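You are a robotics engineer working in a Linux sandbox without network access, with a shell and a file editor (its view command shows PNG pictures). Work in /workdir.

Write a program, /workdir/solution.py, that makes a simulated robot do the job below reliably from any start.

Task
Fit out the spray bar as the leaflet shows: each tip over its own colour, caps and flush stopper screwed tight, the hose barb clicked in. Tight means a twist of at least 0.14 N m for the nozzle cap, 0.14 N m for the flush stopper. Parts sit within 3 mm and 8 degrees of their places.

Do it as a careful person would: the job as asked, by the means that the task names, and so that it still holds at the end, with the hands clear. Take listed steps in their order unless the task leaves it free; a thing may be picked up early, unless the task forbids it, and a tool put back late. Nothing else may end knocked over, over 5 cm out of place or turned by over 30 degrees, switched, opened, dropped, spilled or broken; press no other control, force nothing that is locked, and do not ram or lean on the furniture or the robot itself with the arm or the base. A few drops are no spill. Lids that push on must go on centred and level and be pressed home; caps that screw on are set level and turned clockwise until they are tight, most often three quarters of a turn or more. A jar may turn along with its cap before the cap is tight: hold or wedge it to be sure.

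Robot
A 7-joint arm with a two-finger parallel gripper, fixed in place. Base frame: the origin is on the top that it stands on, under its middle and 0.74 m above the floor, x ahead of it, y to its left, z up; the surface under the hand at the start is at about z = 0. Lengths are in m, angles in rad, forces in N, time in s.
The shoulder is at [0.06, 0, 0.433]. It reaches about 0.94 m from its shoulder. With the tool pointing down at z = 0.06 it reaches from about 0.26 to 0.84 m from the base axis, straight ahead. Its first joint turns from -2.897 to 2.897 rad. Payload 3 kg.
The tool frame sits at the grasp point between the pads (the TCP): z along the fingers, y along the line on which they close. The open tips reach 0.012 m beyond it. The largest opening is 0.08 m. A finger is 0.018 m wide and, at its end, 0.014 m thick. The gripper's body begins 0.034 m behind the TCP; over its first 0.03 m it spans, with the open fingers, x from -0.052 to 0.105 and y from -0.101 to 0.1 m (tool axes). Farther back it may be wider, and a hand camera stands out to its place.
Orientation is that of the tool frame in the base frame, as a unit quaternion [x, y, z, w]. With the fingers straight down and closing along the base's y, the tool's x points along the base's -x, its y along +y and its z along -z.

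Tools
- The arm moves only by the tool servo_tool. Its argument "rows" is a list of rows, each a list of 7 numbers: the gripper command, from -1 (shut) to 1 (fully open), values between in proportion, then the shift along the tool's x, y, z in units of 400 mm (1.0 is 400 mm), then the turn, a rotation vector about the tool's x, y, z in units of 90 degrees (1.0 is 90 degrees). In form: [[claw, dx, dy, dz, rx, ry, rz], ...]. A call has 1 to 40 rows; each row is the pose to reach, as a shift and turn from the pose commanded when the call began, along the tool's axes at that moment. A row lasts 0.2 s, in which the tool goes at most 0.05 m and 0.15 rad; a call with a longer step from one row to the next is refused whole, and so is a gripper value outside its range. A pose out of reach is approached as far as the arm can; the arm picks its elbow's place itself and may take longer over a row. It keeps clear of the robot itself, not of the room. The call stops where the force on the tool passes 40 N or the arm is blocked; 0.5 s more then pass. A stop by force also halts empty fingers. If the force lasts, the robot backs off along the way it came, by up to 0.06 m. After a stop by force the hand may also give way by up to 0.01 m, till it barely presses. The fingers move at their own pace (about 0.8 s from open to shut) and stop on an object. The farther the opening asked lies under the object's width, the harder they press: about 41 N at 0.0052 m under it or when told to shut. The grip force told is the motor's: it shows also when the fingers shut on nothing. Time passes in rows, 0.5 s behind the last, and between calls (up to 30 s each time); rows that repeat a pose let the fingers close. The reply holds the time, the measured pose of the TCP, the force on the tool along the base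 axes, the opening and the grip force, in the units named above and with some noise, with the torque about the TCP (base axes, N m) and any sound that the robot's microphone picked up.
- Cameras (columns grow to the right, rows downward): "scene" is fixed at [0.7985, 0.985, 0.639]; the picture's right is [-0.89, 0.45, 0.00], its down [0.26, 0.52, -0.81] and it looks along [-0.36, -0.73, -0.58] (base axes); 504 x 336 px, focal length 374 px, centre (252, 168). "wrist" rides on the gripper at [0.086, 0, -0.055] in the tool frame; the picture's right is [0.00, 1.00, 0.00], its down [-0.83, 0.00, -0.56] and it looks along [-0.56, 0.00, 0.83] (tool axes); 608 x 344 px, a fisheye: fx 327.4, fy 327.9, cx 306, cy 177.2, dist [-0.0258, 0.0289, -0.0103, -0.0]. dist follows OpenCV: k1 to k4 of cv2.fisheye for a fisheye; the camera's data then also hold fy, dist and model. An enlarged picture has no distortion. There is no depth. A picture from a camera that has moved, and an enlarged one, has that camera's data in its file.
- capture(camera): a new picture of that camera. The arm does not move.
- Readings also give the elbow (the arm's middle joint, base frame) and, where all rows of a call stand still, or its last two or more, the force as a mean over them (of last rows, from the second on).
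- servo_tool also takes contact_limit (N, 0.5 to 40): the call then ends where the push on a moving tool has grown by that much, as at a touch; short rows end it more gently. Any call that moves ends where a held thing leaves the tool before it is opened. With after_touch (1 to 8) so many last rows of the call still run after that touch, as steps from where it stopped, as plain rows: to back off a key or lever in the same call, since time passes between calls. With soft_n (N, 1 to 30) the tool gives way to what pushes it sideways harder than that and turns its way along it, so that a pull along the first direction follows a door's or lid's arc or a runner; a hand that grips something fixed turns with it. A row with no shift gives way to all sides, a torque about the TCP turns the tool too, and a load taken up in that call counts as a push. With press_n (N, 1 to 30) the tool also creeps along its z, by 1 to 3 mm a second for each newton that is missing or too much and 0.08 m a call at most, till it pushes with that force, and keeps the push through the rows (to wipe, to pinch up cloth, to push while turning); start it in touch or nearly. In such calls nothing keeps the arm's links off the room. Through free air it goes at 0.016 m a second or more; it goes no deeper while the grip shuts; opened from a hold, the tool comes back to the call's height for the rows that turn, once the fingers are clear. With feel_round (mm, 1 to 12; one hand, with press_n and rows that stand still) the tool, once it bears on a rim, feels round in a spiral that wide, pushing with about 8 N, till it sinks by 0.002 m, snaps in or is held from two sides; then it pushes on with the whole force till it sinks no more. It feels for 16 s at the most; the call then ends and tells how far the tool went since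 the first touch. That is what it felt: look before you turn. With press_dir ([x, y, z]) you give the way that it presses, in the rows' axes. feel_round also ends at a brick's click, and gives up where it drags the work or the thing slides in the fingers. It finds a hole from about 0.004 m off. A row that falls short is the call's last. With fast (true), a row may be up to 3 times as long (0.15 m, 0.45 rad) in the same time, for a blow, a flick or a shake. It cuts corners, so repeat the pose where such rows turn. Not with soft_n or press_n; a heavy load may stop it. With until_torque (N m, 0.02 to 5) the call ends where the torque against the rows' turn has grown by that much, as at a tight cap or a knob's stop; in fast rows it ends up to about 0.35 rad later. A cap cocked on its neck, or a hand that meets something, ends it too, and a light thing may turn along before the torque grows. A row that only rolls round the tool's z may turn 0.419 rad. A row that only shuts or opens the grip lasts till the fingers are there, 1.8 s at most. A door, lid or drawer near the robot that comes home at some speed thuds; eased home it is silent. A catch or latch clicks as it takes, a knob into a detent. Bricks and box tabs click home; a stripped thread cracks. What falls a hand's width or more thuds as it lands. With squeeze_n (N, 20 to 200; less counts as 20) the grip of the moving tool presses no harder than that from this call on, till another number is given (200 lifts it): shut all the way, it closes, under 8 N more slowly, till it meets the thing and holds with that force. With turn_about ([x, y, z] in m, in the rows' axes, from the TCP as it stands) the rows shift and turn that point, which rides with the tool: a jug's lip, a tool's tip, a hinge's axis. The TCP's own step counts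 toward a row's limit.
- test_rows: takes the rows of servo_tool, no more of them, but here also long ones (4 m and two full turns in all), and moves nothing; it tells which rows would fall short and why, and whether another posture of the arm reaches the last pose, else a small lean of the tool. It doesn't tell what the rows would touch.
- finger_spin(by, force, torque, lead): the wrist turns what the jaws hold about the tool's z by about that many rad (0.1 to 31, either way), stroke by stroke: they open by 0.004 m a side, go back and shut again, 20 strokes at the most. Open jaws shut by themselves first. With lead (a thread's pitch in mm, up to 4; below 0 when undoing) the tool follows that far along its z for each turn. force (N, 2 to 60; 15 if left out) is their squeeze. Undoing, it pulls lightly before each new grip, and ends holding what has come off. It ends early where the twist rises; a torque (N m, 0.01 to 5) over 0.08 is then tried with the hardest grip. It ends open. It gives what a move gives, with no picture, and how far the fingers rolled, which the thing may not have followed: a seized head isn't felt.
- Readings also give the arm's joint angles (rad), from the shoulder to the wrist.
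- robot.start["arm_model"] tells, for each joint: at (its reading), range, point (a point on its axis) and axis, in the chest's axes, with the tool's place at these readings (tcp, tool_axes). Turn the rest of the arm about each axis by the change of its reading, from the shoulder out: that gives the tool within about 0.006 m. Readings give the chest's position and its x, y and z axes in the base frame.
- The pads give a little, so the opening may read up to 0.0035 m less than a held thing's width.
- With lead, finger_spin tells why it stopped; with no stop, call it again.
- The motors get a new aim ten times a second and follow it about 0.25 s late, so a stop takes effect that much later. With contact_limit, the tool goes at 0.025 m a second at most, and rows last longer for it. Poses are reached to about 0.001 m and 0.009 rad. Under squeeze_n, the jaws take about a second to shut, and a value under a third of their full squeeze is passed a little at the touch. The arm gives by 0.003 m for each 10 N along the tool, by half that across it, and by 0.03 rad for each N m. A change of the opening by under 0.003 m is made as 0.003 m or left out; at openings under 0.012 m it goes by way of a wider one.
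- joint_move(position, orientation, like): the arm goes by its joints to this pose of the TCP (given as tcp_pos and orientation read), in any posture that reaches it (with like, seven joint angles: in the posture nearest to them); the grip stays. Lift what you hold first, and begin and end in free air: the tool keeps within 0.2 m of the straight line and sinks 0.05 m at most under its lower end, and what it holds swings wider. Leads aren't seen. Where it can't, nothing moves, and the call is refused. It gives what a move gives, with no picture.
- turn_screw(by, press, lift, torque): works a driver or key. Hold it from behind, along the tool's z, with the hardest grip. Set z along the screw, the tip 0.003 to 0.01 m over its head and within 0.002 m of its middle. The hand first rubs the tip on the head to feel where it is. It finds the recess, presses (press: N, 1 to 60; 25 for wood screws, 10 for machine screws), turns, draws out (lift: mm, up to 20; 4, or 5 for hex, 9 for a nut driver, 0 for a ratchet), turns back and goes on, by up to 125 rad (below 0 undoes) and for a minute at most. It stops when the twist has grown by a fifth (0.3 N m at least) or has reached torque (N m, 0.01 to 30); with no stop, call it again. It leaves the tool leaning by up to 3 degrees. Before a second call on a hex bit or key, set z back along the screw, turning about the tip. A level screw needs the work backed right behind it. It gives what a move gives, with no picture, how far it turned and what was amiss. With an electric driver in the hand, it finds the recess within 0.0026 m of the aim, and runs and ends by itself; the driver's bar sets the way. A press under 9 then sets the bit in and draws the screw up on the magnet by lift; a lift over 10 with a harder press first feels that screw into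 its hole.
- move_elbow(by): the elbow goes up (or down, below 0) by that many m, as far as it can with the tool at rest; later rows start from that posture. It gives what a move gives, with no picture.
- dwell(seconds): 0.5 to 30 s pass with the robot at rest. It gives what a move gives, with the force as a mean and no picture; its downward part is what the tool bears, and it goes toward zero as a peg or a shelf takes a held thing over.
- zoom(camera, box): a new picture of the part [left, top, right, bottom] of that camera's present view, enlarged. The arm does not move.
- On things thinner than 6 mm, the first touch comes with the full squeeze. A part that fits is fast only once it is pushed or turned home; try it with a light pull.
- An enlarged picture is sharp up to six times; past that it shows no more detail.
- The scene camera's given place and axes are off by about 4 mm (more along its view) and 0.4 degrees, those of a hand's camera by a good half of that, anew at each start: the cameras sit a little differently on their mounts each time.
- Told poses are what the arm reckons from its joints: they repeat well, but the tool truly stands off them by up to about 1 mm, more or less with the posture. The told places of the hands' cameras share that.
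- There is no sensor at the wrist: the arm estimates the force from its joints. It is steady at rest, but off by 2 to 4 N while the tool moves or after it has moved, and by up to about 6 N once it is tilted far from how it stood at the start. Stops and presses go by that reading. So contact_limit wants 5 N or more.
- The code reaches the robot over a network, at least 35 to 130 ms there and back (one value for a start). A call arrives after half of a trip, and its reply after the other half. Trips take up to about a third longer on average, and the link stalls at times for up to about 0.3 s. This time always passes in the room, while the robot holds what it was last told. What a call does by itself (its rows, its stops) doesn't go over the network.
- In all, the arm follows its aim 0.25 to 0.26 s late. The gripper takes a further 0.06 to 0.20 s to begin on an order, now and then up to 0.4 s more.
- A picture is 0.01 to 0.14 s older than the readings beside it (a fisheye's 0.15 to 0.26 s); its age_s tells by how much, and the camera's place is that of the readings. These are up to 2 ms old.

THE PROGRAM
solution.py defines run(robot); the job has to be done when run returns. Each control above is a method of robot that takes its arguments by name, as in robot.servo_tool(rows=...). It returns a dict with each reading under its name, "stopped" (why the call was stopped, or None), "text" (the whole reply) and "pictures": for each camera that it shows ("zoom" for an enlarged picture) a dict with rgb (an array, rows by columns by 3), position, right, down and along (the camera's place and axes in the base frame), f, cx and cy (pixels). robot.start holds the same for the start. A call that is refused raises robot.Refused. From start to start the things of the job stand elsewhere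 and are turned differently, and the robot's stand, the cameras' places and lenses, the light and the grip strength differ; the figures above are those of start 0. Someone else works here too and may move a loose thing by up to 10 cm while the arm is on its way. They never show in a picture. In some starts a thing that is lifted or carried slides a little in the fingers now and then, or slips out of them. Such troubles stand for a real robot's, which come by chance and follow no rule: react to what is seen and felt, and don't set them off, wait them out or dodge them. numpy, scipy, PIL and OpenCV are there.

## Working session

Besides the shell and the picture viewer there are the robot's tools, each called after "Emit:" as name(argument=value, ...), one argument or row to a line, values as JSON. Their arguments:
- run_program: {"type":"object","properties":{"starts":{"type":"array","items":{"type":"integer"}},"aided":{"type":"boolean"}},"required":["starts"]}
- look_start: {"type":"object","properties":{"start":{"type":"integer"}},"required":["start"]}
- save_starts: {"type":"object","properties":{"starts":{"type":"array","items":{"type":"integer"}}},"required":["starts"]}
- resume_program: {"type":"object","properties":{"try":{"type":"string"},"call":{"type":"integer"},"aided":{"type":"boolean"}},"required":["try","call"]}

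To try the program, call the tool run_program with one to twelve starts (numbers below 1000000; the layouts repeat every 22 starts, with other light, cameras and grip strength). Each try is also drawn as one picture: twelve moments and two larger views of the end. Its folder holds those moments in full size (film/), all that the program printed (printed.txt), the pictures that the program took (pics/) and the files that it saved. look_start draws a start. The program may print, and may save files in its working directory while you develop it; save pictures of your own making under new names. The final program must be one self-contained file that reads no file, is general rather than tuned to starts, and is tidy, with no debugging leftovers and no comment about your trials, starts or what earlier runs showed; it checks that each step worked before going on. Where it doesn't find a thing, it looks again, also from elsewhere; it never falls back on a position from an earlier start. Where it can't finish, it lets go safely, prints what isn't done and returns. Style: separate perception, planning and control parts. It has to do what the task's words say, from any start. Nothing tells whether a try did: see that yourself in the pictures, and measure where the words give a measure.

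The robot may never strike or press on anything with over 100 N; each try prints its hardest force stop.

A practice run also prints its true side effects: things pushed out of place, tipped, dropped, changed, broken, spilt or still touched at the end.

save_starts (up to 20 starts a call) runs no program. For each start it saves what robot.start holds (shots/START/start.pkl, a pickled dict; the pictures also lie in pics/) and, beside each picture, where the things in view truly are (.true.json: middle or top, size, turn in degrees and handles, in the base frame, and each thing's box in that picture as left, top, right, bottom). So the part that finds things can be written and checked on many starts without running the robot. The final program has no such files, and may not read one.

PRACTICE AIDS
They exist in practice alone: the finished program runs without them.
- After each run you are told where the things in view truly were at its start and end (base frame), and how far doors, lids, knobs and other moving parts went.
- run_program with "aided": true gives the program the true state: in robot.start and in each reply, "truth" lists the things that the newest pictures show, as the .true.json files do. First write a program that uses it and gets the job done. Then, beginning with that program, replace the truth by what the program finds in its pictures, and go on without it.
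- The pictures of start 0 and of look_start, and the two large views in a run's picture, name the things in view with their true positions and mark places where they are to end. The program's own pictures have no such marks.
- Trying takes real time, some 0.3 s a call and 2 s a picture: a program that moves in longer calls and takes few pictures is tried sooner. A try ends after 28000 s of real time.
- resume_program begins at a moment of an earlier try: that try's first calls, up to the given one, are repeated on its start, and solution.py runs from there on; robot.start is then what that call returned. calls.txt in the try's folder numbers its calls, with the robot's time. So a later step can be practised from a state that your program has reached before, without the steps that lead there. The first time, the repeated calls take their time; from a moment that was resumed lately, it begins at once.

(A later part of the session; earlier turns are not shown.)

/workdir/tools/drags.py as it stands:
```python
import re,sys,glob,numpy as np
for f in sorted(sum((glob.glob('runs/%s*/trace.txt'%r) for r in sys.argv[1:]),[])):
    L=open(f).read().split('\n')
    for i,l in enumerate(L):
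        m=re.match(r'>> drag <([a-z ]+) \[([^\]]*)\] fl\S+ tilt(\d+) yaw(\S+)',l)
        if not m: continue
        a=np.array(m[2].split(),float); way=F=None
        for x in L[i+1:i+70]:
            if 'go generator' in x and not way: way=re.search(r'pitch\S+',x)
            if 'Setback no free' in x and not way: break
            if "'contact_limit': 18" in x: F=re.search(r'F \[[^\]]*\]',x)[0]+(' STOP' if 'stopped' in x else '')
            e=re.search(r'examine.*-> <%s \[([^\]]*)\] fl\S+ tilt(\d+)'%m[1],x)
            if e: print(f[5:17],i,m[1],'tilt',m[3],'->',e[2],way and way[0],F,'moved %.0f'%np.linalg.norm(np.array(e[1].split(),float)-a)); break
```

```bash
cd /workdir && ls && wc -l src/*.py && cat tools/build.sh && ls runs | tail -20
```

```text
exp
pics
runs
shots
solution.py
src
start0
tools
   107 src/a_head.py
   246 src/b_shapes.py
   269 src/c_see.py
   394 src/d_find.py
   105 src/e_kin.py
   452 src/f_plan.py
   284 src/g_arm.py
   336 src/h_job.py
    65 src/kin.py
  2258 total
#!/bin/sh
# build.sh [dev [extra.py]] : writes solution.py
cd /workdir
if [ "$1" = dev ]; then cat src/[a-z]_*.py tools/wrap.py $2 > solution.py; else cat src/[a-z]_*.py > solution.py; fi
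python3 -c "exec(compile(open('solution.py').read().replace(\"open('trace.txt','w')\",'None'),'solution.py','exec'))"
041_start186
042_start187
042_start188
042_start189
042_start190
042_start191
042_start192
042_start193
042_start194
042_start195
042_start196
042_start197
043_start191
044_start188
045_start100
045_start12
045_start122
045_start34
045_start56
045_start78
```

```bash
cd /workdir && cat tools/cut.sh; tail -40 runs/045_start34/trace.txt | cut -c1-220
```

```text
#!/bin/sh
# cut.sh RUN PATTERN N [SKIP] : N condensed lines of the trace from the (SKIP+1)-th match on
f=runs/$1/trace.txt; n=$(grep -n -- "$2" $f | sed -n "$((${4:-0}+1))p" | cut -d: -f1); n=$((n-${B:-0}))
sed -n "$n,$((n+$3))p" $f | sed 's/TRUE nozzle strainer/S/g; s/TRUE rubber seal/R/g; s/TRUE //g; s/Mz [-0-9.]* //; s/q7 [-0-9.]* //; s/contact_limit/cl/; s/  */ /g; s/\[ /[/g' | cut -c1-${W:-170}
   steer dq [ 0.1   0.48 -0.02 -0.12 -0.17 -0.47  0.32] qoff 0.14 
     #99 servo 2  t239 [ 352.9 -297.8   66.6] F [-1.7, -0.3, -0.4] Mz 0.01 gap 10.2 q7 0.956   (1.7s)
   steer dq [-0.03  0.15 -0.01 -0.06 -0.22 -0.09  0.22] qoff 0.22 
   go generator -> <way [ 352.7 -298.    21.6] c0.4 pitch14 yaw-90 n2 gap18> (34.6s)
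     #101 servo 18 {'contact_limit': 7} t243 [ 352.2 -297.9   21.4] F [-1.2, -1.4, 0.3] Mz 0.07 gap 10.2 q7 0.976  ['stopped in row 18: the force on the tool changed by as much as was asked; the commanded pose now lies o
   feel_along [[ 352.7 -298.    66.6] [ 352.7 -298.    21.1]] -> 0.0004 (5.8s)
     #102 servo 1  t244 [ 352.1 -297.9   21.4] F [-1.2, -1.4, 0.2] Mz 0.07 gap 18.4 q7 0.976   (1.1s)
     #103 servo 5  t246 [ 352.7 -297.8   66.4] F [-1.6, -2.1, -1.7] Mz -0.01 gap 18.4 q7 0.946   (1.6s)
     #104 servo 7  t248 [ 343.5 -309.4  200.5] F [-0.4, -1.5, 0.3] Mz -0.06 gap 18.4 q7 0.878   (2.2s)
   steer dq [-0.27 -0.53  0.12  0.04  0.04  0.6  -0.07] qoff 0.06 
     #105 servo 5  t250 [ 352.2 -318.3   95.3] F [-0.6, -1.4, -0.3] Mz -0.06 gap 18.4 q7 0.721   (2.0s)
   steer dq [-0.29  0.37  0.31 -0.18  0.49 -0.1  -0.14] qoff 0.02 
   go [30] -> <way [ 351.3 -319.    95. ] c0.1 pitch-9 yaw-120 n1 gap18> (4.2s)
     #106 view 28
     #107 servo 23  t256 [ 357.1 -312.4   95.1] F [-2.8, -0.5, 0.4] Mz -0.14 gap 18.4 q7 -0.695   (5.3s)
   steer dq [ 0.07 -0.   -0.1   0.   -1.05  0.   -1.44] qoff 0.02 
   go [30] -> <way [ 356.7 -313.4   95. ] c0.2 pitch-9 yaw20 n1 gap18> (5.3s)
     #108 view 29
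   take_in <view 28> -> None (0.3s)
   take_in <view 29> -> None (0.3s)
   examine <flush stopper [ 352.7 -315.4    8.6] fl-0.1 tilt114 yaw-90 m1.00> -> <flush stopper [ 352.9 -314.8    8.6] fl-0.1 tilt114 yaw-90 m0.82> (15.7s)
>> pick <flush stopper [ 352.9 -314.8    8.6] fl-0.1 tilt114 yaw-90 m0.82> chain
     #109 servo 1  t265 [ 357.  -312.5   95. ] F [-2.8, -0.5, 0.4] Mz -0.14 gap 42.2 q7 -0.693   (6.4s)
     #110 servo 4  t266 [ 357.  -311.1  174.7] F [-1.9, -2.3, -0.2] Mz -0.12 gap 42.2 q7 -0.794   (1.7s)
   steer dq [-0.01 -0.25  0.04  0.07  0.14  0.18 -0.14] qoff 0.04 
     #111 joint 0  t269 [ 353.1 -322.3  199.9] F [0.5, -1.2, 0.3] Mz -0.13 gap 42.2 q7 -2.377 qerr0.02  (2.5s)
     #112 servo 6  t271 [ 353.  -321.7   75. ] F [-0.3, -0.1, -1.0] Mz -0.08 gap 42.2 q7 -2.676   (1.4s)
   steer dq [-0.13  0.42  0.09 -0.26  0.3   0.1  -0.35] qoff 0.07 
   go chain -> <way [ 352.8 -322.2   15.5] c4.9 pitch18 yaw90 n2 gap42> (12.3s)
     #114 view 30 TRUE flush stopper [0.352, -0.315, 0.008] tilt114 yaw0.0 z[-0.006, 0.023]
   fit [<view 30>] <flush stopper [ 352.7 -315.5    8.4] fl-0.3 tilt114 yaw-90 m0.99> moved [-0.2 -0.7 -0.2]
     #115 servo 21 {'contact_limit': 7} t276 [ 352.2 -322.6   15. ] F [-1.0, 0.3, -0.6] Mz -0.08 gap 42.2 q7 -2.686   (4.0s)
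   feel_along [[ 352.6 -322.9   75.3] [ 352.6 -322.9   15.3]] -> 0.0000 (4.0s)
     #116 servo 1 {'squeeze_n': 200} t278 [ 352.2 -322.6   15. ] F [-1.1, 0.3, -0.7] Mz -0.07 gap 29.2 q7 -2.686   (1.7s)
     #117 servo 6  t279 [ 352.2 -322.2   69. ] F [-1.6, 0.2, 0.3] Mz -0.14 gap 0.0 q7 -2.667  ['stopped in row 6: the held thing left the tool; the commanded pose is now the measured one'] (2.0s)
     #118 servo 1  t280 [ 352.5 -322.7   75.3] F [-1.5, -1.7, 0.8] Mz -0.19 gap 0.0 q7 -2.665   (1.3s)
     #119 view 31
   in hand <flush stopper [ 352.7 -315.6   68.8] fl60.0 tilt114 yaw-90 m1.00> moved [0. 0. 0.] [0. 0. 0.] (0.5s)
  ! pick Setback it slipped out of the fingers
     #120 servo 8 {'contact_limit': 15} t286 [ 352.5 -322.6  170.3] F [-2.5, -1.0, -0.9] Mz -0.15 gap 0.0 q7 -2.644   (4.0s)
```

```bash
cd /workdir && ls runs/045_start34 && tail -5 runs/045_start34/printed.txt; python3 tools/drags.py 045 2>&1 | tail -20; for r in runs/045_*; do echo $r; grep -A14 ">> pick <flush" $r/trace.txt | grep -E "go chain|squeeze_n|left the tool|pick Setback" | cut -c1-160; done
```

```text
calls.txt
film
film.png
log.pkl
pics
printed.txt
solution.py
trace.txt
Giving up: it slipped out of the fingers
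Not done: strainer (first nozzle), strainer (middle nozzle), strainer (third nozzle), seal (first nozzle), seal (middle nozzle), seal (third nozzle), yellow tip (first nozzle), purple tip (middle nozzle), green tip (third nozzle), cap (first nozzle), cap (middle nozzle), cap (third nozzle), hose barb (IN), flush stopper (FLUSH)
real 409 s views 32
045_start100 182 flush stopper tilt 114 -> 114 pitch-0 F [-2.1, -0.5, 4.6] moved 46
045_start12/ 157 flush stopper tilt 114 -> 114 pitch-0 F [-2.2, -3.3, 6.2] moved 46
045_start122 154 flush stopper tilt 114 -> 114 pitch-0 F [-0.8, -2.2, 6.1] moved 44
045_start34/ 160 flush stopper tilt 114 -> 114 pitch-0 F [-3.0, -2.7, 7.0] moved 47
045_start56/ 158 flush stopper tilt 114 -> 114 pitch-0 F [-2.3, 0.4, 5.5] moved 47
045_start78/ 176 flush stopper tilt 114 -> 114 pitch-0 F [-4.3, -2.5, 6.0] moved 46
runs/045_start100
   go chain -> <way [ 288.6 -362.3   21. ] c2.7 pitch14 yaw-37 n2 gap24> (6.5s)
     #103 servo 1 {'squeeze_n': 200} t247 [ 289.4 -362.3   21.4] F [0.0, 2.0, 2.6] Mz 0.02 gap 10.1 q7 -0.269   (1.2s)
   go chain -> <way [ 352.5 -322.2   15.6] c5.0 pitch24 yaw90 n2 gap42> (12.9s)
     #126 servo 1 {'squeeze_n': 200} t301 [ 352.7 -321.5   15.7] F [0.4, 0.8, 3.3] Mz 0.05 gap 28.7 q7 -2.751   (1.4s)
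runs/045_start12
   go chain -> <way [ 317.  -353.1   13.2] c3.0 pitch-0 yaw-125 n2 gap27> (7.4s)
     #93 servo 1 {'squeeze_n': 200} t233 [ 317.  -352.6   13.1] F [-0.2, 0.5, 1.0] Mz 0.29 gap 14.3 q7 1.098   (1.0s)
   go chain -> <way [ 360.3 -315.2   15.7] c4.4 pitch24 yaw-180 n2 gap42> (13.8s)
     #114 servo 1 {'squeeze_n': 200} t285 [ 360.4 -314.4   15.5] F [0.5, -0.4, 1.9] Mz 0.2 gap 28.6 q7 -3.304   (1.4s)
runs/045_start122
   go chain -> <way [ 303.3 -374.6   15. ] c3.2 pitch14 yaw-124 n2 gap40> (7.6s)
     #90 servo 1 {'squeeze_n': 200} t225 [ 303.7 -375.4   15.3] F [0.7, -0.6, 0.7] Mz 0.23 gap 26.7 q7 1.412   (1.2s)
   go chain -> <way [ 359.9 -313.9   15.7] c4.2 pitch24 yaw-180 n2 gap42> (15.0s)
     #111 servo 1 {'squeeze_n': 200} t277 [ 360.  -315.    15.8] F [-0.3, -0.7, 2.4] Mz 0.14 gap 28.6 q7 -3.381   (2.3s)
runs/045_start34
   go chain -> <way [ 289.2 -358.9   21.2] c2.9 pitch14 yaw-37 n2 gap24> (6.2s)
     #93 servo 1 {'squeeze_n': 200} t223 [ 289.4 -358.2   21.4] F [-2.7, -2.6, -0.9] Mz 0.27 gap 10.2 q7 -0.253   (0.9s)
   go chain -> <way [ 352.8 -322.2   15.5] c4.9 pitch18 yaw90 n2 gap42> (12.3s)
     #116 servo 1 {'squeeze_n': 200} t278 [ 352.2 -322.6   15. ] F [-1.1, 0.3, -0.7] Mz -0.07 gap 29.2 q7 -2.686   (1.7s)
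     #117 servo 6  t279 [ 352.2 -322.2   69. ] F [-1.6, 0.2, 0.3] Mz -0.14 gap 0.0 q7 -2.667  ['stopped in row 6: the held thing left the tool; the commanded po
runs/045_start56
   go chain -> <way [ 287.9 -357.4   21.1] c2.8 pitch14 yaw-34 n2 gap24> (6.8s)
     #94 servo 1 {'squeeze_n': 200} t242 [ 287.5 -358.5   21.5] F [-1.0, 1.1, 1.9] Mz -0.08 gap 10.3 q7 -0.337   (1.0s)
   go chain -> <way [ 352.9 -323.3   15.7] c5.0 pitch24 yaw90 n2 gap42> (13.7s)
     #117 servo 1 {'squeeze_n': 200} t298 [ 352.6 -323.8   16.3] F [-1.0, 1.6, 2.5] Mz 0.0 gap 28.8 q7 -2.751   (1.4s)
runs/045_start78
   go chain -> <way [ 287.9 -358.1   21. ] c2.9 pitch14 yaw-34 n2 gap24> (7.0s)
     #99 servo 1 {'squeeze_n': 200} t243 [ 287.8 -358.    21.5] F [0.3, -1.7, -0.7] Mz 0.02 gap 10.2 q7 -0.344   (1.3s)
   go chain -> <way [ 352.8 -323.1   15.6] c4.8 pitch24 yaw90 n2 gap42> (13.3s)
     #122 servo 1 {'squeeze_n': 200} t298 [ 352.3 -322.4   16.1] F [-0.2, -0.8, 1.2] Mz -0.1 gap 28.8 q7 -2.822   (1.7s)
```

```bash
cd /workdir && cat src/a_head.py src/b_shapes.py
```

```text
"""Fit out the spray bar: strainers, seals, tips, caps, hose barb, flush stopper.

The file has four parts: shapes (what the parts and the hand look like), perception
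(finding things in pictures), planning (postures, grasps and free paths) and control
(moving the arm and doing the steps of the leaflet).
"""
import collections
import contextlib
import itertools
import time
from dataclasses import dataclass
from functools import cached_property

import cv2
import numpy as np
from scipy import ndimage
from scipy.optimize import least_squares
from scipy.sparse.csgraph import dijkstra
from scipy.spatial import ConvexHull, cKDTree
from scipy.spatial.transform import Rotation

MM = 0.001
UP = np.array([0.0, 0.0, 1.0])


def unit(v):
    v = np.asarray(v, float)
    return v / np.maximum(np.linalg.norm(v, axis=-1, keepdims=True), 1e-12)


def turn(rotvec):
    return Rotation.from_rotvec(rotvec).as_matrix()


def rotvec_of(matrix):
    return Rotation.from_matrix(matrix).as_rotvec()


def wrap(angle):
    return (angle + np.pi) % (2 * np.pi) - np.pi


def heading(v):
    return float(np.arctan2(v[1], v[0]))


def flat(angle):
    return np.array([np.cos(angle), np.sin(angle), 0.0])


def angle_between(a, b):
    return float(np.arccos(np.clip(unit(a) @ unit(b), -1, 1)))


@dataclass(frozen=True, eq=False)
class Pose:
    """A rigid frame: place p and axes R (as columns)."""
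    p: np.ndarray
    R: np.ndarray

    def __matmul__(self, other):
        return Pose(self.p + self.R @ other.p, self.R @ other.R)

    def inverse(self):
        return Pose(-self.R.T @ self.p, self.R.T)

    def apply(self, points):
        return np.asarray(points, float) @ self.R.T + self.p

    def local(self, points):
        return (np.asarray(points, float) - self.p) @ self.R

    def shifted(self, shift):
        return Pose(self.p + np.asarray(shift, float), self.R)

    def turned(self, rotvec, about=None):
        about = self.p if about is None else about
        spin = turn(rotvec)
        return Pose(about + spin @ (self.p - about), spin @ self.R)

    def towards(self, other, share):
        spin = turn(share * rotvec_of(other.R @ self.R.T))
        return Pose(self.p + share * (other.p - self.p), spin @ self.R)

    def gap_to(self, other):
        return (float(np.linalg.norm(other.p - self.p)),
                float(np.linalg.norm(rotvec_of(other.R @ self.R.T))))

    @property
    def axis(self):
        return self.R[:, 2]


def line(start, goal, pace):
    """Poses that lead straight to the goal in steps of at most pace."""
    distance, angle = start.gap_to(goal)
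    count = int(max(distance / pace, angle / 0.12)) + 1
    return [start.towards(goal, k / count) for k in range(1, count + 1)]


def tool_axes(yaw, pitch=0.0):
    """Fingers down. yaw leads from the camera to the fingers; pitch > 0 lowers the camera."""
    return turn(yaw * UP) @ turn([0.0, -pitch, 0.0]) @ np.diag([-1.0, 1.0, -1.0])


def tool_pose(reading):
    return Pose(np.array(reading["tcp_pos"]), Rotation.from_quat(reading["orientation"]).as_matrix())


# ---------------------------------------------------------------------------- shapes

class Piece:
    """A convex lump of one colour; corners are given in mm."""

    def __init__(self, corners, paint):
        hull = ConvexHull(np.asarray(corners, float) * MM)
        self.points = hull.points[hull.vertices]
        self.planes = np.unique(np.round(hull.equations, 6), axis=0)
        self.paint = paint

    def entry(self, origin, rays):
        """How far along each ray the piece begins; infinite where the ray misses it."""
        slope = rays @ self.planes[:, :3].T
        far = -(self.planes[:, :3] @ origin + self.planes[:, 3]) / np.where(slope == 0, 1e-12, slope)
        enter = np.where(slope < 0, far, 0).max(1)
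        leave = np.where(slope >= 0, far, np.inf).min(1)
        return np.where(enter < leave, enter, np.inf)


def skin(piece, step):
    """Points all over a piece's surface, about a step apart."""
    dots = [piece.points]
    for triangle in piece.points[ConvexHull(piece.points).simplices]:
        n = int(np.ceil(2 * np.linalg.norm(triangle - np.roll(triangle, 1, 0), axis=1).max() / step))
        dots.append(np.array([(i, j, n - i - j) for i in range(n + 1) for j in range(n + 1 - i)]) @ triangle / n)
    dots = np.vstack(dots)
    tree, wanted = cKDTree(dots), np.ones(len(dots), bool)
    for k, dot in enumerate(dots):
        if wanted[k]:
            wanted[[near for near in tree.query_ball_point(dot, 0.8 * step) if near > k and near >= len(piece.points)]] = False
    return dots[wanted]


def ring(radius, height, count=40):
    angle = np.arange(count) * 2 * np.pi / count
    return np.stack([radius * np.cos(angle), radius * np.sin(angle), np.full(count, height)], 1)


def lathe(paint, *profile):
    return Piece(np.vstack([ring(radius, height) for radius, height in profile]), paint)


def corners(x, y, z):
    return np.array([[a, b, c] for a in x for b in y for c in z], float)


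def slab(paint, x, y, z, rounding):
    inner = corners(*[(low + rounding, high - rounding) for low, high in (x, y, z)])
    ball = rounding * unit([p for p in corners(*[(-1, 0, 1)] * 3) if p.any()])
    return Piece((inner[:, None] + ball).reshape(-1, 3), paint)


@dataclass(frozen=True)
class Hold:
    """Where the pads may take a part to fit it (mm, along its axis from its lower end)."""
    span: tuple              # the stretch that the pads touch
    width: float
    lowest: float            # the fingers stay above this place
    across: tuple = None     # the line on which the pads close and its leeway (degrees); None: any


@dataclass(frozen=True, eq=False)
class Kind:
    """A sort of part. Its frame lies in its lower end, with z along its axis."""
    name: str
    paint: str
    pieces: tuple
    rests: tuple             # tilt and spin (degrees) in which it lies still
    holds: tuple
    heights: tuple           # of its lower end over the table (mm): where the port begins to guide it, set on, home
    winged: bool = False

    @cached_property
    def points(self):
        return np.vstack([piece.points for piece in self.pieces])

    @cached_property
    def skin(self):
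        return np.vstack([skin(piece, 1.5 * MM) for piece in self.pieces])

    @cached_property
    def centre(self):
        return UP * self.points[:, 2].max() / 2

    @cached_property
    def size(self):
        return float(np.linalg.norm(self.points - self.centre, axis=1).max())

    def rest_axes(self, rest):
        tilt, spin = np.radians(rest)
        return turn([tilt, 0, 0]) @ turn(spin * UP)

    def resting(self, place, R):
        """The pose with these axes whose middle is over the place and whose lowest point is level with it."""
        middle = R @ self.centre
        return Pose(np.asarray(place) - [middle[0], middle[1], (self.points @ R[2]).min()], R)


def tip_kind(paint):
    return Kind(f"{paint} tip", paint,
                (lathe(paint, (8.5, 0), (8.5, 2.2)), lathe(paint, (6.2, 2.2), (6.2, 13.8), (5.1, 15)),
                 lathe(None, (3.2, 14.9), (3.2, 15.1))),
                ((0, 0), (101, 0), (180, 0)), (Hold((7, 13.8), 12.4, lowest=5.5),), (85, 82, 82))


STRAINER = Kind("strainer", "blue",
                (lathe("blue", (3.9, 0), (5.6, 1.7), (5.6, 3.2)), lathe(None, (5.75, 3.2), (5.75, 22.2)),
                 lathe("blue", (8.45, 22.2), (8.45, 25.1)), lathe("blue", (4, 25.1), (4, 32), (3.2, 33)),
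                 lathe(None, (2.8, 32.9), (2.8, 33.1))),
                ((0, 0), (82, 0)), (Hold((26, 32), 8, lowest=26.4), Hold((22.2, 25.1), 17, lowest=20)), (70, 54, 54))
SEAL = Kind("seal", "black", (lathe("black", (8.5, 0), (8.5, 2.9)),), ((0, 0), (90, 0)), (Hold((0, 2.9), 17, lowest=-1.9),), (85.8, 79, 79))
TIPS = {paint: tip_kind(paint) for paint in ("yellow", "purple", "green", "orange")}
CAP = Kind("cap", "red",
           (lathe("red", (14.9, 0), (14.9, 19.2), (14.1, 20)), slab("red", (-21.8, 21.8), (-2.5, 2.5), (3, 19), 1.2)),
           ((0, 0), (180, 0), (90, 37), (90, 0), (90, -37)),
           (Hold((7, 19), 30, lowest=6, across=(90, 40)), Hold((7, 18), 43.6, lowest=6, across=(0, 16))), (74.5, 72, 68), winged=True)
BARB = Kind("hose barb", "white",
            (lathe("white", (4, 0), (5, 1), (5, 14)), lathe("white", (8.5, 13.8), (9, 14.3), (9, 23.2), (8.1, 24)),
             lathe("white", (4.3, 24), (4.3, 29)),
             *(lathe("white", (5.4, z), (4.25, z + 17 / 3)) for z in 29 + 17 / 3 * np.arange(3))),
            ((90, 0), (0, 0)), (Hold((14.5, 23), 18, lowest=9), Hold((29, 41), 10.5, lowest=25)), (58.5, 49, 48))
STOPPER = Kind("flush stopper", "brass",
               (lathe("brass", (5, 0), (5.85, 0.9), (5.85, 9)), lathe("brass", (10, 9), (10, 13)),
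                slab("brass", (-15, 15), (-3, 3), (13, 28), 2)),
               ((114, 0), (0, 0)), (Hold((15, 26), 30, lowest=8, across=(0, 0)),), (61, 59, 53), winged=True)
KINDS = (STRAINER, SEAL, *TIPS.values(), CAP, BARB, STOPPER)

# How the upright hand takes a part to drive it home (mm): the TCP's height over its lower end, and the opening.
UPRIGHT_HOLDS = {CAP: (18, 56), STOPPER: (27, 44), BARB: (38, 26)}
PITCH = 2 * MM


@dataclass(eq=False)
class Thing:
    kind: Kind
    pose: Pose
    match: float = 1.0       # how well the pictures bore it out, from 0 to 1

    @property
    def middle(self):
        return self.pose.apply(self.kind.centre)

    @property
    def floor(self):
        return float(self.pose.apply(self.kind.points)[:, 2].min())

    @property
    def standing(self):
        return self.pose.axis[2] > 0.9

    @property
    def perched(self):
        """Whether it sits on a peg or a port, with free air round its lower end."""
        return self.floor > 0.009

    @property
    def solids(self):
        return [(piece, self.pose) for piece in self.kind.pieces]


@dataclass(frozen=True)
class Port:
    """An opening on top of the bar (mm): its place along the bar, its rim's height, its bore."""
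    name: str
    along: float
    top: float
    bore: float


NOZZLES = (Port("first nozzle", -90, 76, 6), Port("middle nozzle", 0, 76, 6), Port("third nozzle", 90, 76, 6))
FLUSH, INLET = Port("FLUSH", -168, 62, 6.1), Port("IN", 168, 62, 5)
PORTS = (FLUSH, *NOZZLES, INLET)
CHAMFER = 0.6
KNOB = np.array([0, 31.5, 32.5]) * MM


def rod(axis, middle, radius, ends):
    """A round lump that lies along one of the frame's axes."""
    points = np.vstack([ring(radius * 1.02, end, 12) @ turn(np.pi / 12 * UP) for end in ends])
    return Piece(np.roll(points, axis + 1, axis=1) + middle, None)


def block(x, y, z):
    return Piece(corners(x, y, z), None)


# The bar's frame lies on the table under the middle nozzle, x towards IN, y towards the knobs.
BAR = ([rod(0, (0, 0, 32.5), 11, (-195, 195))]
       + [rod(0, (0, 0, 32.5), 12.5, ends) for ends in ((-203, -190), (190, 203))]
       + [block((p.along - 14, p.along + 14), (-16, 16), (16.5, 52)) for p in NOZZLES]
       + [block((p.along - 13, p.along + 13), (-15.5, 15.5), (17.5, 49)) for p in (FLUSH, INLET)]
       + [rod(2, (p.along, 0, 0), 11.5, (48, p.top)) for p in PORTS]
       + [rod(1, (p.along, 0, 32.5), radius, ends) for p in NOZZLES for radius, ends in ((7.5, (15, 26)), (12.5, (25, 38)))]
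       + [block((x - 9, x + 9), (-17.5, 17.5), (0, 49)) for x in (-130, 130)]
       + [block((x - 9, x + 9), (-36, 36), (0, 6)) for x in (-130, 130)])

PLATE = 5 * MM
SHOULDER = 15.2 * MM         # of the pegs that the seals lie on


@dataclass(frozen=True)
class Rack:
    """A plate with pegs and sockets, screwed to the table square to the bar (mm, in the bar's axes)."""
    place: tuple
    size: tuple
    studs: tuple             # x, y, radius and height of each, from the plate's middle

    @cached_property
    def pieces(self):
        """The plate is drawn a little low, since the fingers may go right down to it."""
        return (block(*((-side / 2, side / 2) for side in self.size), (0, PLATE / MM - 1.3)),
                *(rod(2, (x, y, 0), radius, (PLATE / MM, top)) for x, y, radius, top in self.studs))


RACKS = (Rack((320, -10), (140, 110), tuple((x, *stud) for x in (-50, 0, 50) for stud in ((31, 5.5, 15), (31, 3.6, 20), (-30, 9.1, 16)))),
         Rack((-334.5, -49.5), (175, 49), tuple((x, 0, *stud) for x in (-67.5, -22.5, 22.5, 67.5) for stud in ((5.8, 11), (3.6, 16)))),
         Rack((0, -115), (102, 46), ((-26, 0, 9.2, 13), (26, 0, 8.4, 19))))

# The leaflet's frame lies under the middle of its lower edge, y towards the reader.
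LEAFLET_WIDTH, LEAFLET_SLOPE = 0.42, np.array([0, -0.187, 0.265])
LEAFLET = Piece(np.vstack([corners((-212, 212), (2, -195), (0,)), corners((-212, 212), (-185, -195), (267,))]), None)

# What stands behind the leaflet is not looked at, so the arm stays out of there. In the bar's frame.
BEYOND = (block((-900, 900), (-900, -360), (0, 200)), block((-900, 900), (-900, -560), (0, 1200)))

# One finger in the tool's axes, from its pad's face outwards.
FINGER = Piece(np.vstack([corners((-9.2, 9.2), (0, 14), (12.5, -5)), corners((-10.5, 10.5), (3, 26.5), (-24, -40))]), None)
# Three straight edges of a finger's dark pad, by their ends: at the tip, on the outside and at the rear.
PAD_EDGES = np.array([[(7.08, 2.5, 11.11), (7.08, 7, 11.11)], [(8.75, 9.45, 6), (8.75, 9.45, -3.5)], [(-8.92, 6, -5.22), (-8.92, 1.5, -5.22)]]) * MM
HAND = (block((-20, 20), (-102, 101), (-60, -34)), block((-31, 31), (-102, 101), (-108, -60)),
        block((-52, -29), (-17, 17), (-81, -45)),
        Piece([(x, y, z) for x, z in ((96, -47), (109, -67), (72, -63), (85, -83), (30, -86), (30, -98)) for y in (-13, 13)], None))


def fingers(tool, gap):
    return [(FINGER, tool @ Pose(R @ [0, gap / 2, 0], R)) for R in (np.eye(3), np.diag([-1.0, -1.0, 1.0]))]


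# The robot's stand in the base frame, and the berth that the hand has to give its body.
STAND = [(piece, Pose(np.zeros(3), np.eye(3))) for piece in (
    block((-200, 157), (-137, 227), (64, 107)), rod(2, (0, 0, 0), 125, (0, 240)),
    rod(2, (60, 0, 0), 70, (240, 500)), rod(2, (-150, 170, 0), 40, (100, 1200)))]
BERTH = (rod(2, (60, 0, 0), 98, (100, 500)), Pose(np.zeros(3), np.eye(3)))
```

```bash
cd /workdir && cat src/h_job.py
```

```text
# Where a part is tried when it doesn't go in at once: ahead and sideways of the hand.
NUDGES = [np.zeros(3), *(radius * MM * flat(np.radians(angle)) for radius, angles in
                         ((1.1, (0, 180, 90, 270)), (2.1, (0, 180, 45, 225, 135, 315, 90, 270))) for angle in angles)]


def if_any(ways):
    """The ways as they are, or None if there are none."""
    first = next(ways, None)
    return first and itertools.chain([first], ways)


class Fitter:
    """Does the leaflet's steps, and checks each of them."""

    def __init__(self, robot):
        self.scout = Scout(robot)
        self.arm, self.site = self.scout.arm, self.scout.site

    def steps_left(self):
        tips = [TIPS[self.site.bar.paints[port]] for port in NOZZLES]
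        steps = [step for kinds in ([STRAINER] * 3, [SEAL] * 3, tips, [CAP] * 3) for step in zip(kinds, NOZZLES)]
        return [(kind, port) for kind, port in steps + [(BARB, INLET), (STOPPER, FLUSH)]
                if all(thing.kind is not kind for thing in self.site.on(port))]

    def clear_bar(self):
        """Draws out the parts that lie too close to the bar to be taken, while its bare ports leave the hand most room."""
        for _ in range(6):
            guess = next(filter(self.is_stuck, self.site.loose), None)
            if guess is None:
                break
            with contextlib.suppress(Setback):
                thing = self.scout.examine(guess)
                if thing and self.is_stuck(thing):
                    self.drag(thing)

    def is_stuck(self, thing):
        along, across, _ = np.abs(self.site.bar.pose.local(thing.middle))
        return (along < 0.23 and across < 0.05 and any(kind is thing.kind for kind, _ in self.steps_left())
                and not if_any(self.scout.planner(thing).grasps(thing, lifting_poses(thing))))

    def work(self):
        self.clear_bar()
        setbacks, troubled = collections.Counter(), False
        while steps := self.steps_left():
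            kind, port = steps[0]
            try:
                (self.recover if troubled else self.do)(kind, port)
                troubled = False
            except Setback as setback:
                print(f"{kind.name}, {port.name}: {setback}")
                setbacks[kind, port], troubled = setbacks[kind, port] + 1, True
            if setbacks[kind, port] > 12:
                raise DeadEnd(f"the {kind.name} doesn't go onto the {port.name}")

    def do(self, kind, port):
        if port in self.site.unchecked:
            self.look_again(self.site.unchecked[port], [])
        else:
            self.bring(kind, port)
        thing = self.confirm(port)
        if kind is BARB:
            thing = self.press_home(thing, port)
        elif kind.winged:
            thing = self.screw_down(thing, port)
        del self.site.unchecked[port]
        self.site.fitted.append(thing)

    def recover(self, kind, port):
        """After a setback: lays down what is still held, or looks for what has slipped out. What lies on the nozzles may have suffered."""
        seat, here = self.site.seat(kind, port), self.arm.pose.p
        if self.arm.holding:
            self.lay_down(seat)
        elif self.arm.load:
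            self.arm.load = None
            if np.linalg.norm((here - seat.p)[:2]) < 0.06:
                self.site.unchecked.setdefault(port, Thing(kind, seat))
            self.scout.scan(here)
        self.site.distrust()

    def bring(self, kind, port):
        """Fetches a part and sets it on its port. One that lies awkwardly is first brought into the open."""
        seat = self.site.seat(kind, port)
        for _ in range(4):
            thing = self.scout.find(kind)
            planner = self.scout.planner(thing)
            if grasps := if_any(planner.transfers(thing, seat)):
                self.pick(thing, grasps)
                return self.put(seat, port)
            if grasps := if_any(planner.grasps(thing, lifting_poses(thing))):
                self.pick(thing, grasps)
                self.lay_down(seat)
            else:
                self.drag(thing)
        raise Setback("it can't be taken so that it fits")

    def pick(self, thing, grasps):
        grasp = self.scout.go(grasps)
        view, others = self.scout.snap(thing.middle, 0.04), self.site.around(thing)
        now = thing
        if visible_share(view, thing, others) > 0.4:
            now = fit([view], thing, (1 * MM, 1 * MM, 0.2 * MM, 0.01, 0.01, 0.03), others=others, reach=2 * MM)
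            if now.match < 0.4 or np.linalg.norm(now.middle - thing.middle) > 3 * MM:
                raise Setback("it isn't where it was")
        poses = [pose.shifted(now.middle - thing.middle) for pose in grasp.poses]
        sink = 2.5 * MM if thing.kind is SEAL and not thing.perched else 0
        if self.arm.feel_along(poses[:-1] + [poses[-1].shifted(-sink * UP)]) > sink + 2.5 * MM:
            self.site.misses.append(poses[-1])
            self.leave(poses)
            raise Setback("the fingers met something")
        self.close_on(thing)
        if self.arm.gap < MM or not -4.5 * MM < self.arm.gap - grasp.note < 2 * MM:
            self.site.misses.append(poses[-1])
            self.arm.open(grasp.gap)
            self.leave(poses)
            raise Setback("the fingers missed it")
        self.site.forget(thing)
        tool = self.arm.pose
        self.arm.load = squared(in_hand(now, tool.shifted(tool.R[:, 1] * tool.local(poses[-1].p)[1])))
        self.leave(poses)
        self.look_in_hand()

    def close_on(self, thing):
        """A seal keeps its shape in a firm grip only while a peg fills it."""
        if thing.kind is not SEAL:
            self.arm.grip()
        elif thing.perched:
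            self.arm.grip(20)
        else:
            self.arm.pinch(15 * MM)

    def drag(self, thing):
        """Presses on a part that the fingers can't get round, and draws it into the open."""
        way = self.scout.go(self.scout.planner(thing).drags(thing))
        over, end, start, touch = way.poses
        self.site.misses.append(touch)
        if self.arm.feel_along(way.poses[:3], 0.003) < 3 * MM:
            self.arm.feel_along([start, touch.shifted(-4 * MM * UP)], force=5)
            self.arm.move(self.arm.pose.shifted(-2.2 * MM * UP))
            self.arm.move(self.arm.aim.shifted(end.p - start.p), 2 * MM, contact_limit=18)
        self.arm.move(end)
        self.arm.move(over)
        self.scout.scan(thing.middle)

    def leave(self, poses):
        """Goes back out along the poses, from the stretch that the hand has got to."""
        here = self.arm.pose.p
        detours = [np.linalg.norm(a.p - here) + np.linalg.norm(b.p - here) - a.gap_to(b)[0] for a, b in zip(poses, poses[1:])]
        for pose in poses[np.argmin(detours)::-1]:
            if self.arm.move(pose):
                self.arm.move(pose)

    def look_in_hand(self):
        arm, load = self.arm, self.arm.load
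        view = self.scout.snap(arm.pose.apply(load.middle), 1.5 * load.kind.size + 4 * MM)
        arm.load = fit_in_hand(view, load)
        arm.lost |= arm.load is load and arm.claw > -1 and is_gone(view, Thing(load.kind, view.tool @ load.pose), ())
        if not arm.holding:
            raise Setback("it slipped out of the fingers")

    def put(self, seat, port):
        """Sets the held part on the port and lets go."""
        arm, kind = self.arm, self.arm.load.kind
        way = self.scout.go(self.scout.planner().placings(arm.load, arm.gap, seat))
        for nudge in NUDGES:
            self.look_in_hand()
            way = next(self.scout.planner().placings(arm.load, arm.gap, way.note, step=360), None)
            if way is None:
                raise Setback("it has shifted in the fingers")
            side = way.poses[0].R[:, 1]
            hover, goal = (pose.shifted(nudge[0] * np.cross(side, UP) + nudge[1] * side) for pose in way.poses)
            beyond = 0.5 * MM + (kind.heights[1] - kind.heights[2]) * MM
            arm.feel_along([hover, goal.shifted(-beyond * UP)], self.clearance(kind, port) + beyond, 15 if kind is BARB else 9)
            if arm.holding and arm.pose.apply(arm.load.pose.p)[2] < self.site.bar.level + kind.heights[0] * MM:
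                self.site.unchecked[port] = Thing(kind, Pose(seat.p, way.note.R))
                return self.release(way.gap, hover)
            arm.move(hover)
        raise Setback("it doesn't go in")

    def clearance(self, kind, port):
        """How far over its seat a part is still clear of the port and of what is on it."""
        tops = [thing.pose.apply(thing.kind.points)[:, 2].max() for thing in self.site.on(port)]
        return max([self.site.bar.mouth(port)[2], *tops]) - self.site.seat(kind, port).p[2] + 3 * MM

    def release(self, gap, hover):
        self.arm.open(gap)
        self.arm.move(hover, 0.01)

    def lay_down(self, seat):
        """Lays the held part on bare table, if it can be so that it is easy to take to the seat from there."""
        load = self.arm.load
        places = free_places(self.site, self.scout.surveys, self.arm.pose.p)[:30:3]
        way = self.scout.go(self.scout.planner().stagings(load, self.arm.gap, places, seat))
        if not self.arm.holding:
            raise Setback("it slipped out of the fingers")
        self.arm.feel_along([way.poses[0], way.poses[-1].shifted(-0.5 * MM * UP)])
        self.release(way.gap, way.poses[0])
        self.site.note(Thing(load.kind, way.note))

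    def confirm(self, port):
        """The unchecked part as it sits on its port. If it doesn't, it counts as loose again, and so does what came out with it."""
        thing = self.site.unchecked[port]
        if seated := self.check_seal(thing, port) if thing.kind is SEAL else self.check_seat(thing):
            self.site.unchecked[port] = seated
            return seated
        if find_bore(self.scout.snap(thing.middle, 0.035), self.site.bar, port, MM) is not None:
            self.site.fitted = [other for other in self.site.fitted if other not in self.site.on(port)]
        self.scout.scan(thing.middle)
        del self.site.unchecked[port]
        self.site.note(Thing(thing.kind, thing.pose.shifted(max(0, self.site.bar.mouth(port)[2] - thing.floor) * UP)))
        raise Setback("it doesn't sit right")

    def look_again(self, thing, views):
        views.append(self.scout.look_at(thing.middle, 0.16, 40, 0.035, views))

    def check_seat(self, thing):
        """The part as it is seen to sit where it should, or None. In doubt, it is looked at from other sides."""
        views = [self.scout.snap(thing.middle, 0.035)]
        while not (seated := sits_right(views[-1], thing, self.site)) and len(views) < 4:
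            self.look_again(thing, views)
        return seated

    def check_seal(self, seal, port):
        """The seal if it is seen to lie flat, patted down if need be; None if it isn't there."""
        views, states = [self.scout.snap(seal.middle, 0.035)], []
        while len(states) < 8:
            states.append(seal_state(views[-1], seal, self.site, port))
            if states[-1] == "flat":
                return seal
            if states[-2:] == ["missing"] * 2 or states[-3:] == [None] * 3:
                return None
            if states[-1] == "askew":
                self.pat_down(seal)
            self.look_again(seal, views)
        raise DeadEnd(f"the seal hangs askew on the {port.name}")

    def pat_down(self, seal):
        """Presses a seal that hangs askew down round the strainer's stem."""
        way = self.scout.go(self.scout.planner().pats(seal))
        self.site.misses.append(way.poses[-1])
        self.arm.feel_along([way.poses[0], way.poses[-1].shifted(-4 * MM * UP)], 0.014, 11)
        self.release(28 * MM, way.poses[0])

    def take_from_above(self, thing):
        """Lowers the upright, open hand round a part on its port. Returns the way that it came."""
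        height, opening = UPRIGHT_HOLDS[thing.kind]
        yaws = heading(thing.pose.R[:, 0]) + np.radians(np.arange(0, 360, 180 if thing.kind.winged else 30))
        poses = [Pose(thing.pose.p + height * MM * UP, tool_axes(yaw)) for yaw in yaws]
        way = self.scout.go(self.scout.planner().sift([Way([pose.shifted(0.045 * UP), pose], opening * MM, 0) for pose in poses]))
        if self.arm.feel_along(way.poses) > 2 * MM:
            self.leave(way.poses)
            raise Setback("the fingers met something")
        return way

    def screw_down(self, thing, port):
        """Turns a cap or the stopper clockwise, half a turn at a time, till it is tight."""
        way = self.take_from_above(thing)
        home = self.site.seat(thing.kind, port, home=True)
        pose, turned, tight = way.poses[-1], 0.0, False
        while not tight and turned < 9 * np.pi:
            while self.arm.posture[6] > -0.9:
                self.arm.servo([[0, 0, 0, 0, 0, -angle] for angle in np.linspace(0, np.pi, 10)[1:]])
                pose = pose.turned(np.pi * UP)
            self.arm.move(pose)
            self.arm.grip()
            angle, tight = self.twist(press=turned == 0)
            turned += angle
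            self.arm.open(way.gap)
            sunk = min(thing.pose.p[2] - home.p[2], PITCH * turned / (2 * np.pi))
            pose = Pose(way.poses[-1].p - sunk * UP, pose.turned(-angle * UP).R)
        self.arm.move(pose.shifted(0.045 * UP))
        reckoned = self.site.unchecked[port] = Thing(thing.kind, Pose(thing.pose.p - sunk * UP, turn(-turned * UP) @ thing.pose.R))
        screwed = Thing(thing.kind, Pose(home.p, reckoned.pose.R))
        seen = tight and self.check_seat(screwed)
        if not seen and not (tight and reckoned.pose.p[2] - home.p[2] < 0.5 * MM):
            raise Setback("it doesn't screw down")
        return seen or screwed

    def twist(self, press):
        """Turns what the fingers hold by half a turn. Returns the angle turned and whether it has come tight.

        It is tight when the torque ends a turn, and ends the next one again at once.
        """
        turned, last_stop = 0.0, None
        while turned < np.pi - 0.05 or last_stop is not None:
            before, rest = self.arm.pose.R, np.pi - turned if last_stop is None else 0.6
            angles = np.linspace(0, rest, int(rest / (0.2 if last_stop is None else 0.05)) + 2)[1:]
            stopped = self.arm.servo([[0, 0, angle / (2 * np.pi) * PITCH, 0, 0, angle] for angle in angles], until_torque=0.35,
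                                     **({"press_n": 5} if press else {}))
            turned += (-rotvec_of(self.arm.pose.R @ before.T)[2] + 1) % (2 * np.pi) - 1
            if stopped and "torque" not in stopped:
                break
            if stopped and last_stop is not None and turned - last_stop < 0.25:
                return last_stop, True
            last_stop = turned if stopped else None
        return turned, False

    def press_home(self, thing, port):
        """Pushes the barb straight down till it clicks and withstands a light pull."""
        way = self.take_from_above(thing)
        self.arm.grip()
        for force in (30, 34, 38):
            self.arm.move(way.poses[-1].shifted(-0.02 * UP), 0.8 * MM, contact_limit=force)
            clicked = self.arm.heard
            self.arm.move(way.poses[-1].shifted(-MM * UP), 2 * MM)
            if fast := clicked or self.arm.move(way.poses[-1].shifted(6 * MM * UP), 0.7 * MM, contact_limit=8):
                break
        self.release(way.gap, way.poses[0])
        home = Thing(BARB, self.site.seat(BARB, port, home=True))
        if not (fast and (self.check_seat(home) or clicked)):
            raise Setback("it doesn't click home")
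        return home

    def stand_clear(self):
        """Lets go of what is still held, on the table or on whatever lies under the hand, and lifts the hand."""
        if self.arm.holding:
            with contextlib.suppress(Setback):
                self.lay_down(self.site.seat(self.arm.load.kind, NOZZLES[1]))
        if self.arm.holding:
            self.arm.feel_along([self.arm.pose, self.arm.pose.shifted(-self.arm.pose.p[2] * UP)])
            self.arm.open(self.arm.gap + 8 * MM)
        self.arm.move(self.arm.pose.shifted(max(0.17 - self.arm.pose.p[2], 0) * UP), contact_limit=15)


def run(robot):
    fitter, undone = Fitter(robot), "all steps"
    try:
        fitter.scout.explore()
        undone = None
        fitter.work()
    except (Setback, DeadEnd, robot.Refused) as trouble:
        print(f"Giving up: {trouble}")
    fitter.stand_clear()
    undone = undone or ", ".join(f"{kind.name} ({port.name})" for kind, port in fitter.steps_left())
    print(f"Not done: {undone}" if undone else "The spray bar is fitted out.")
```

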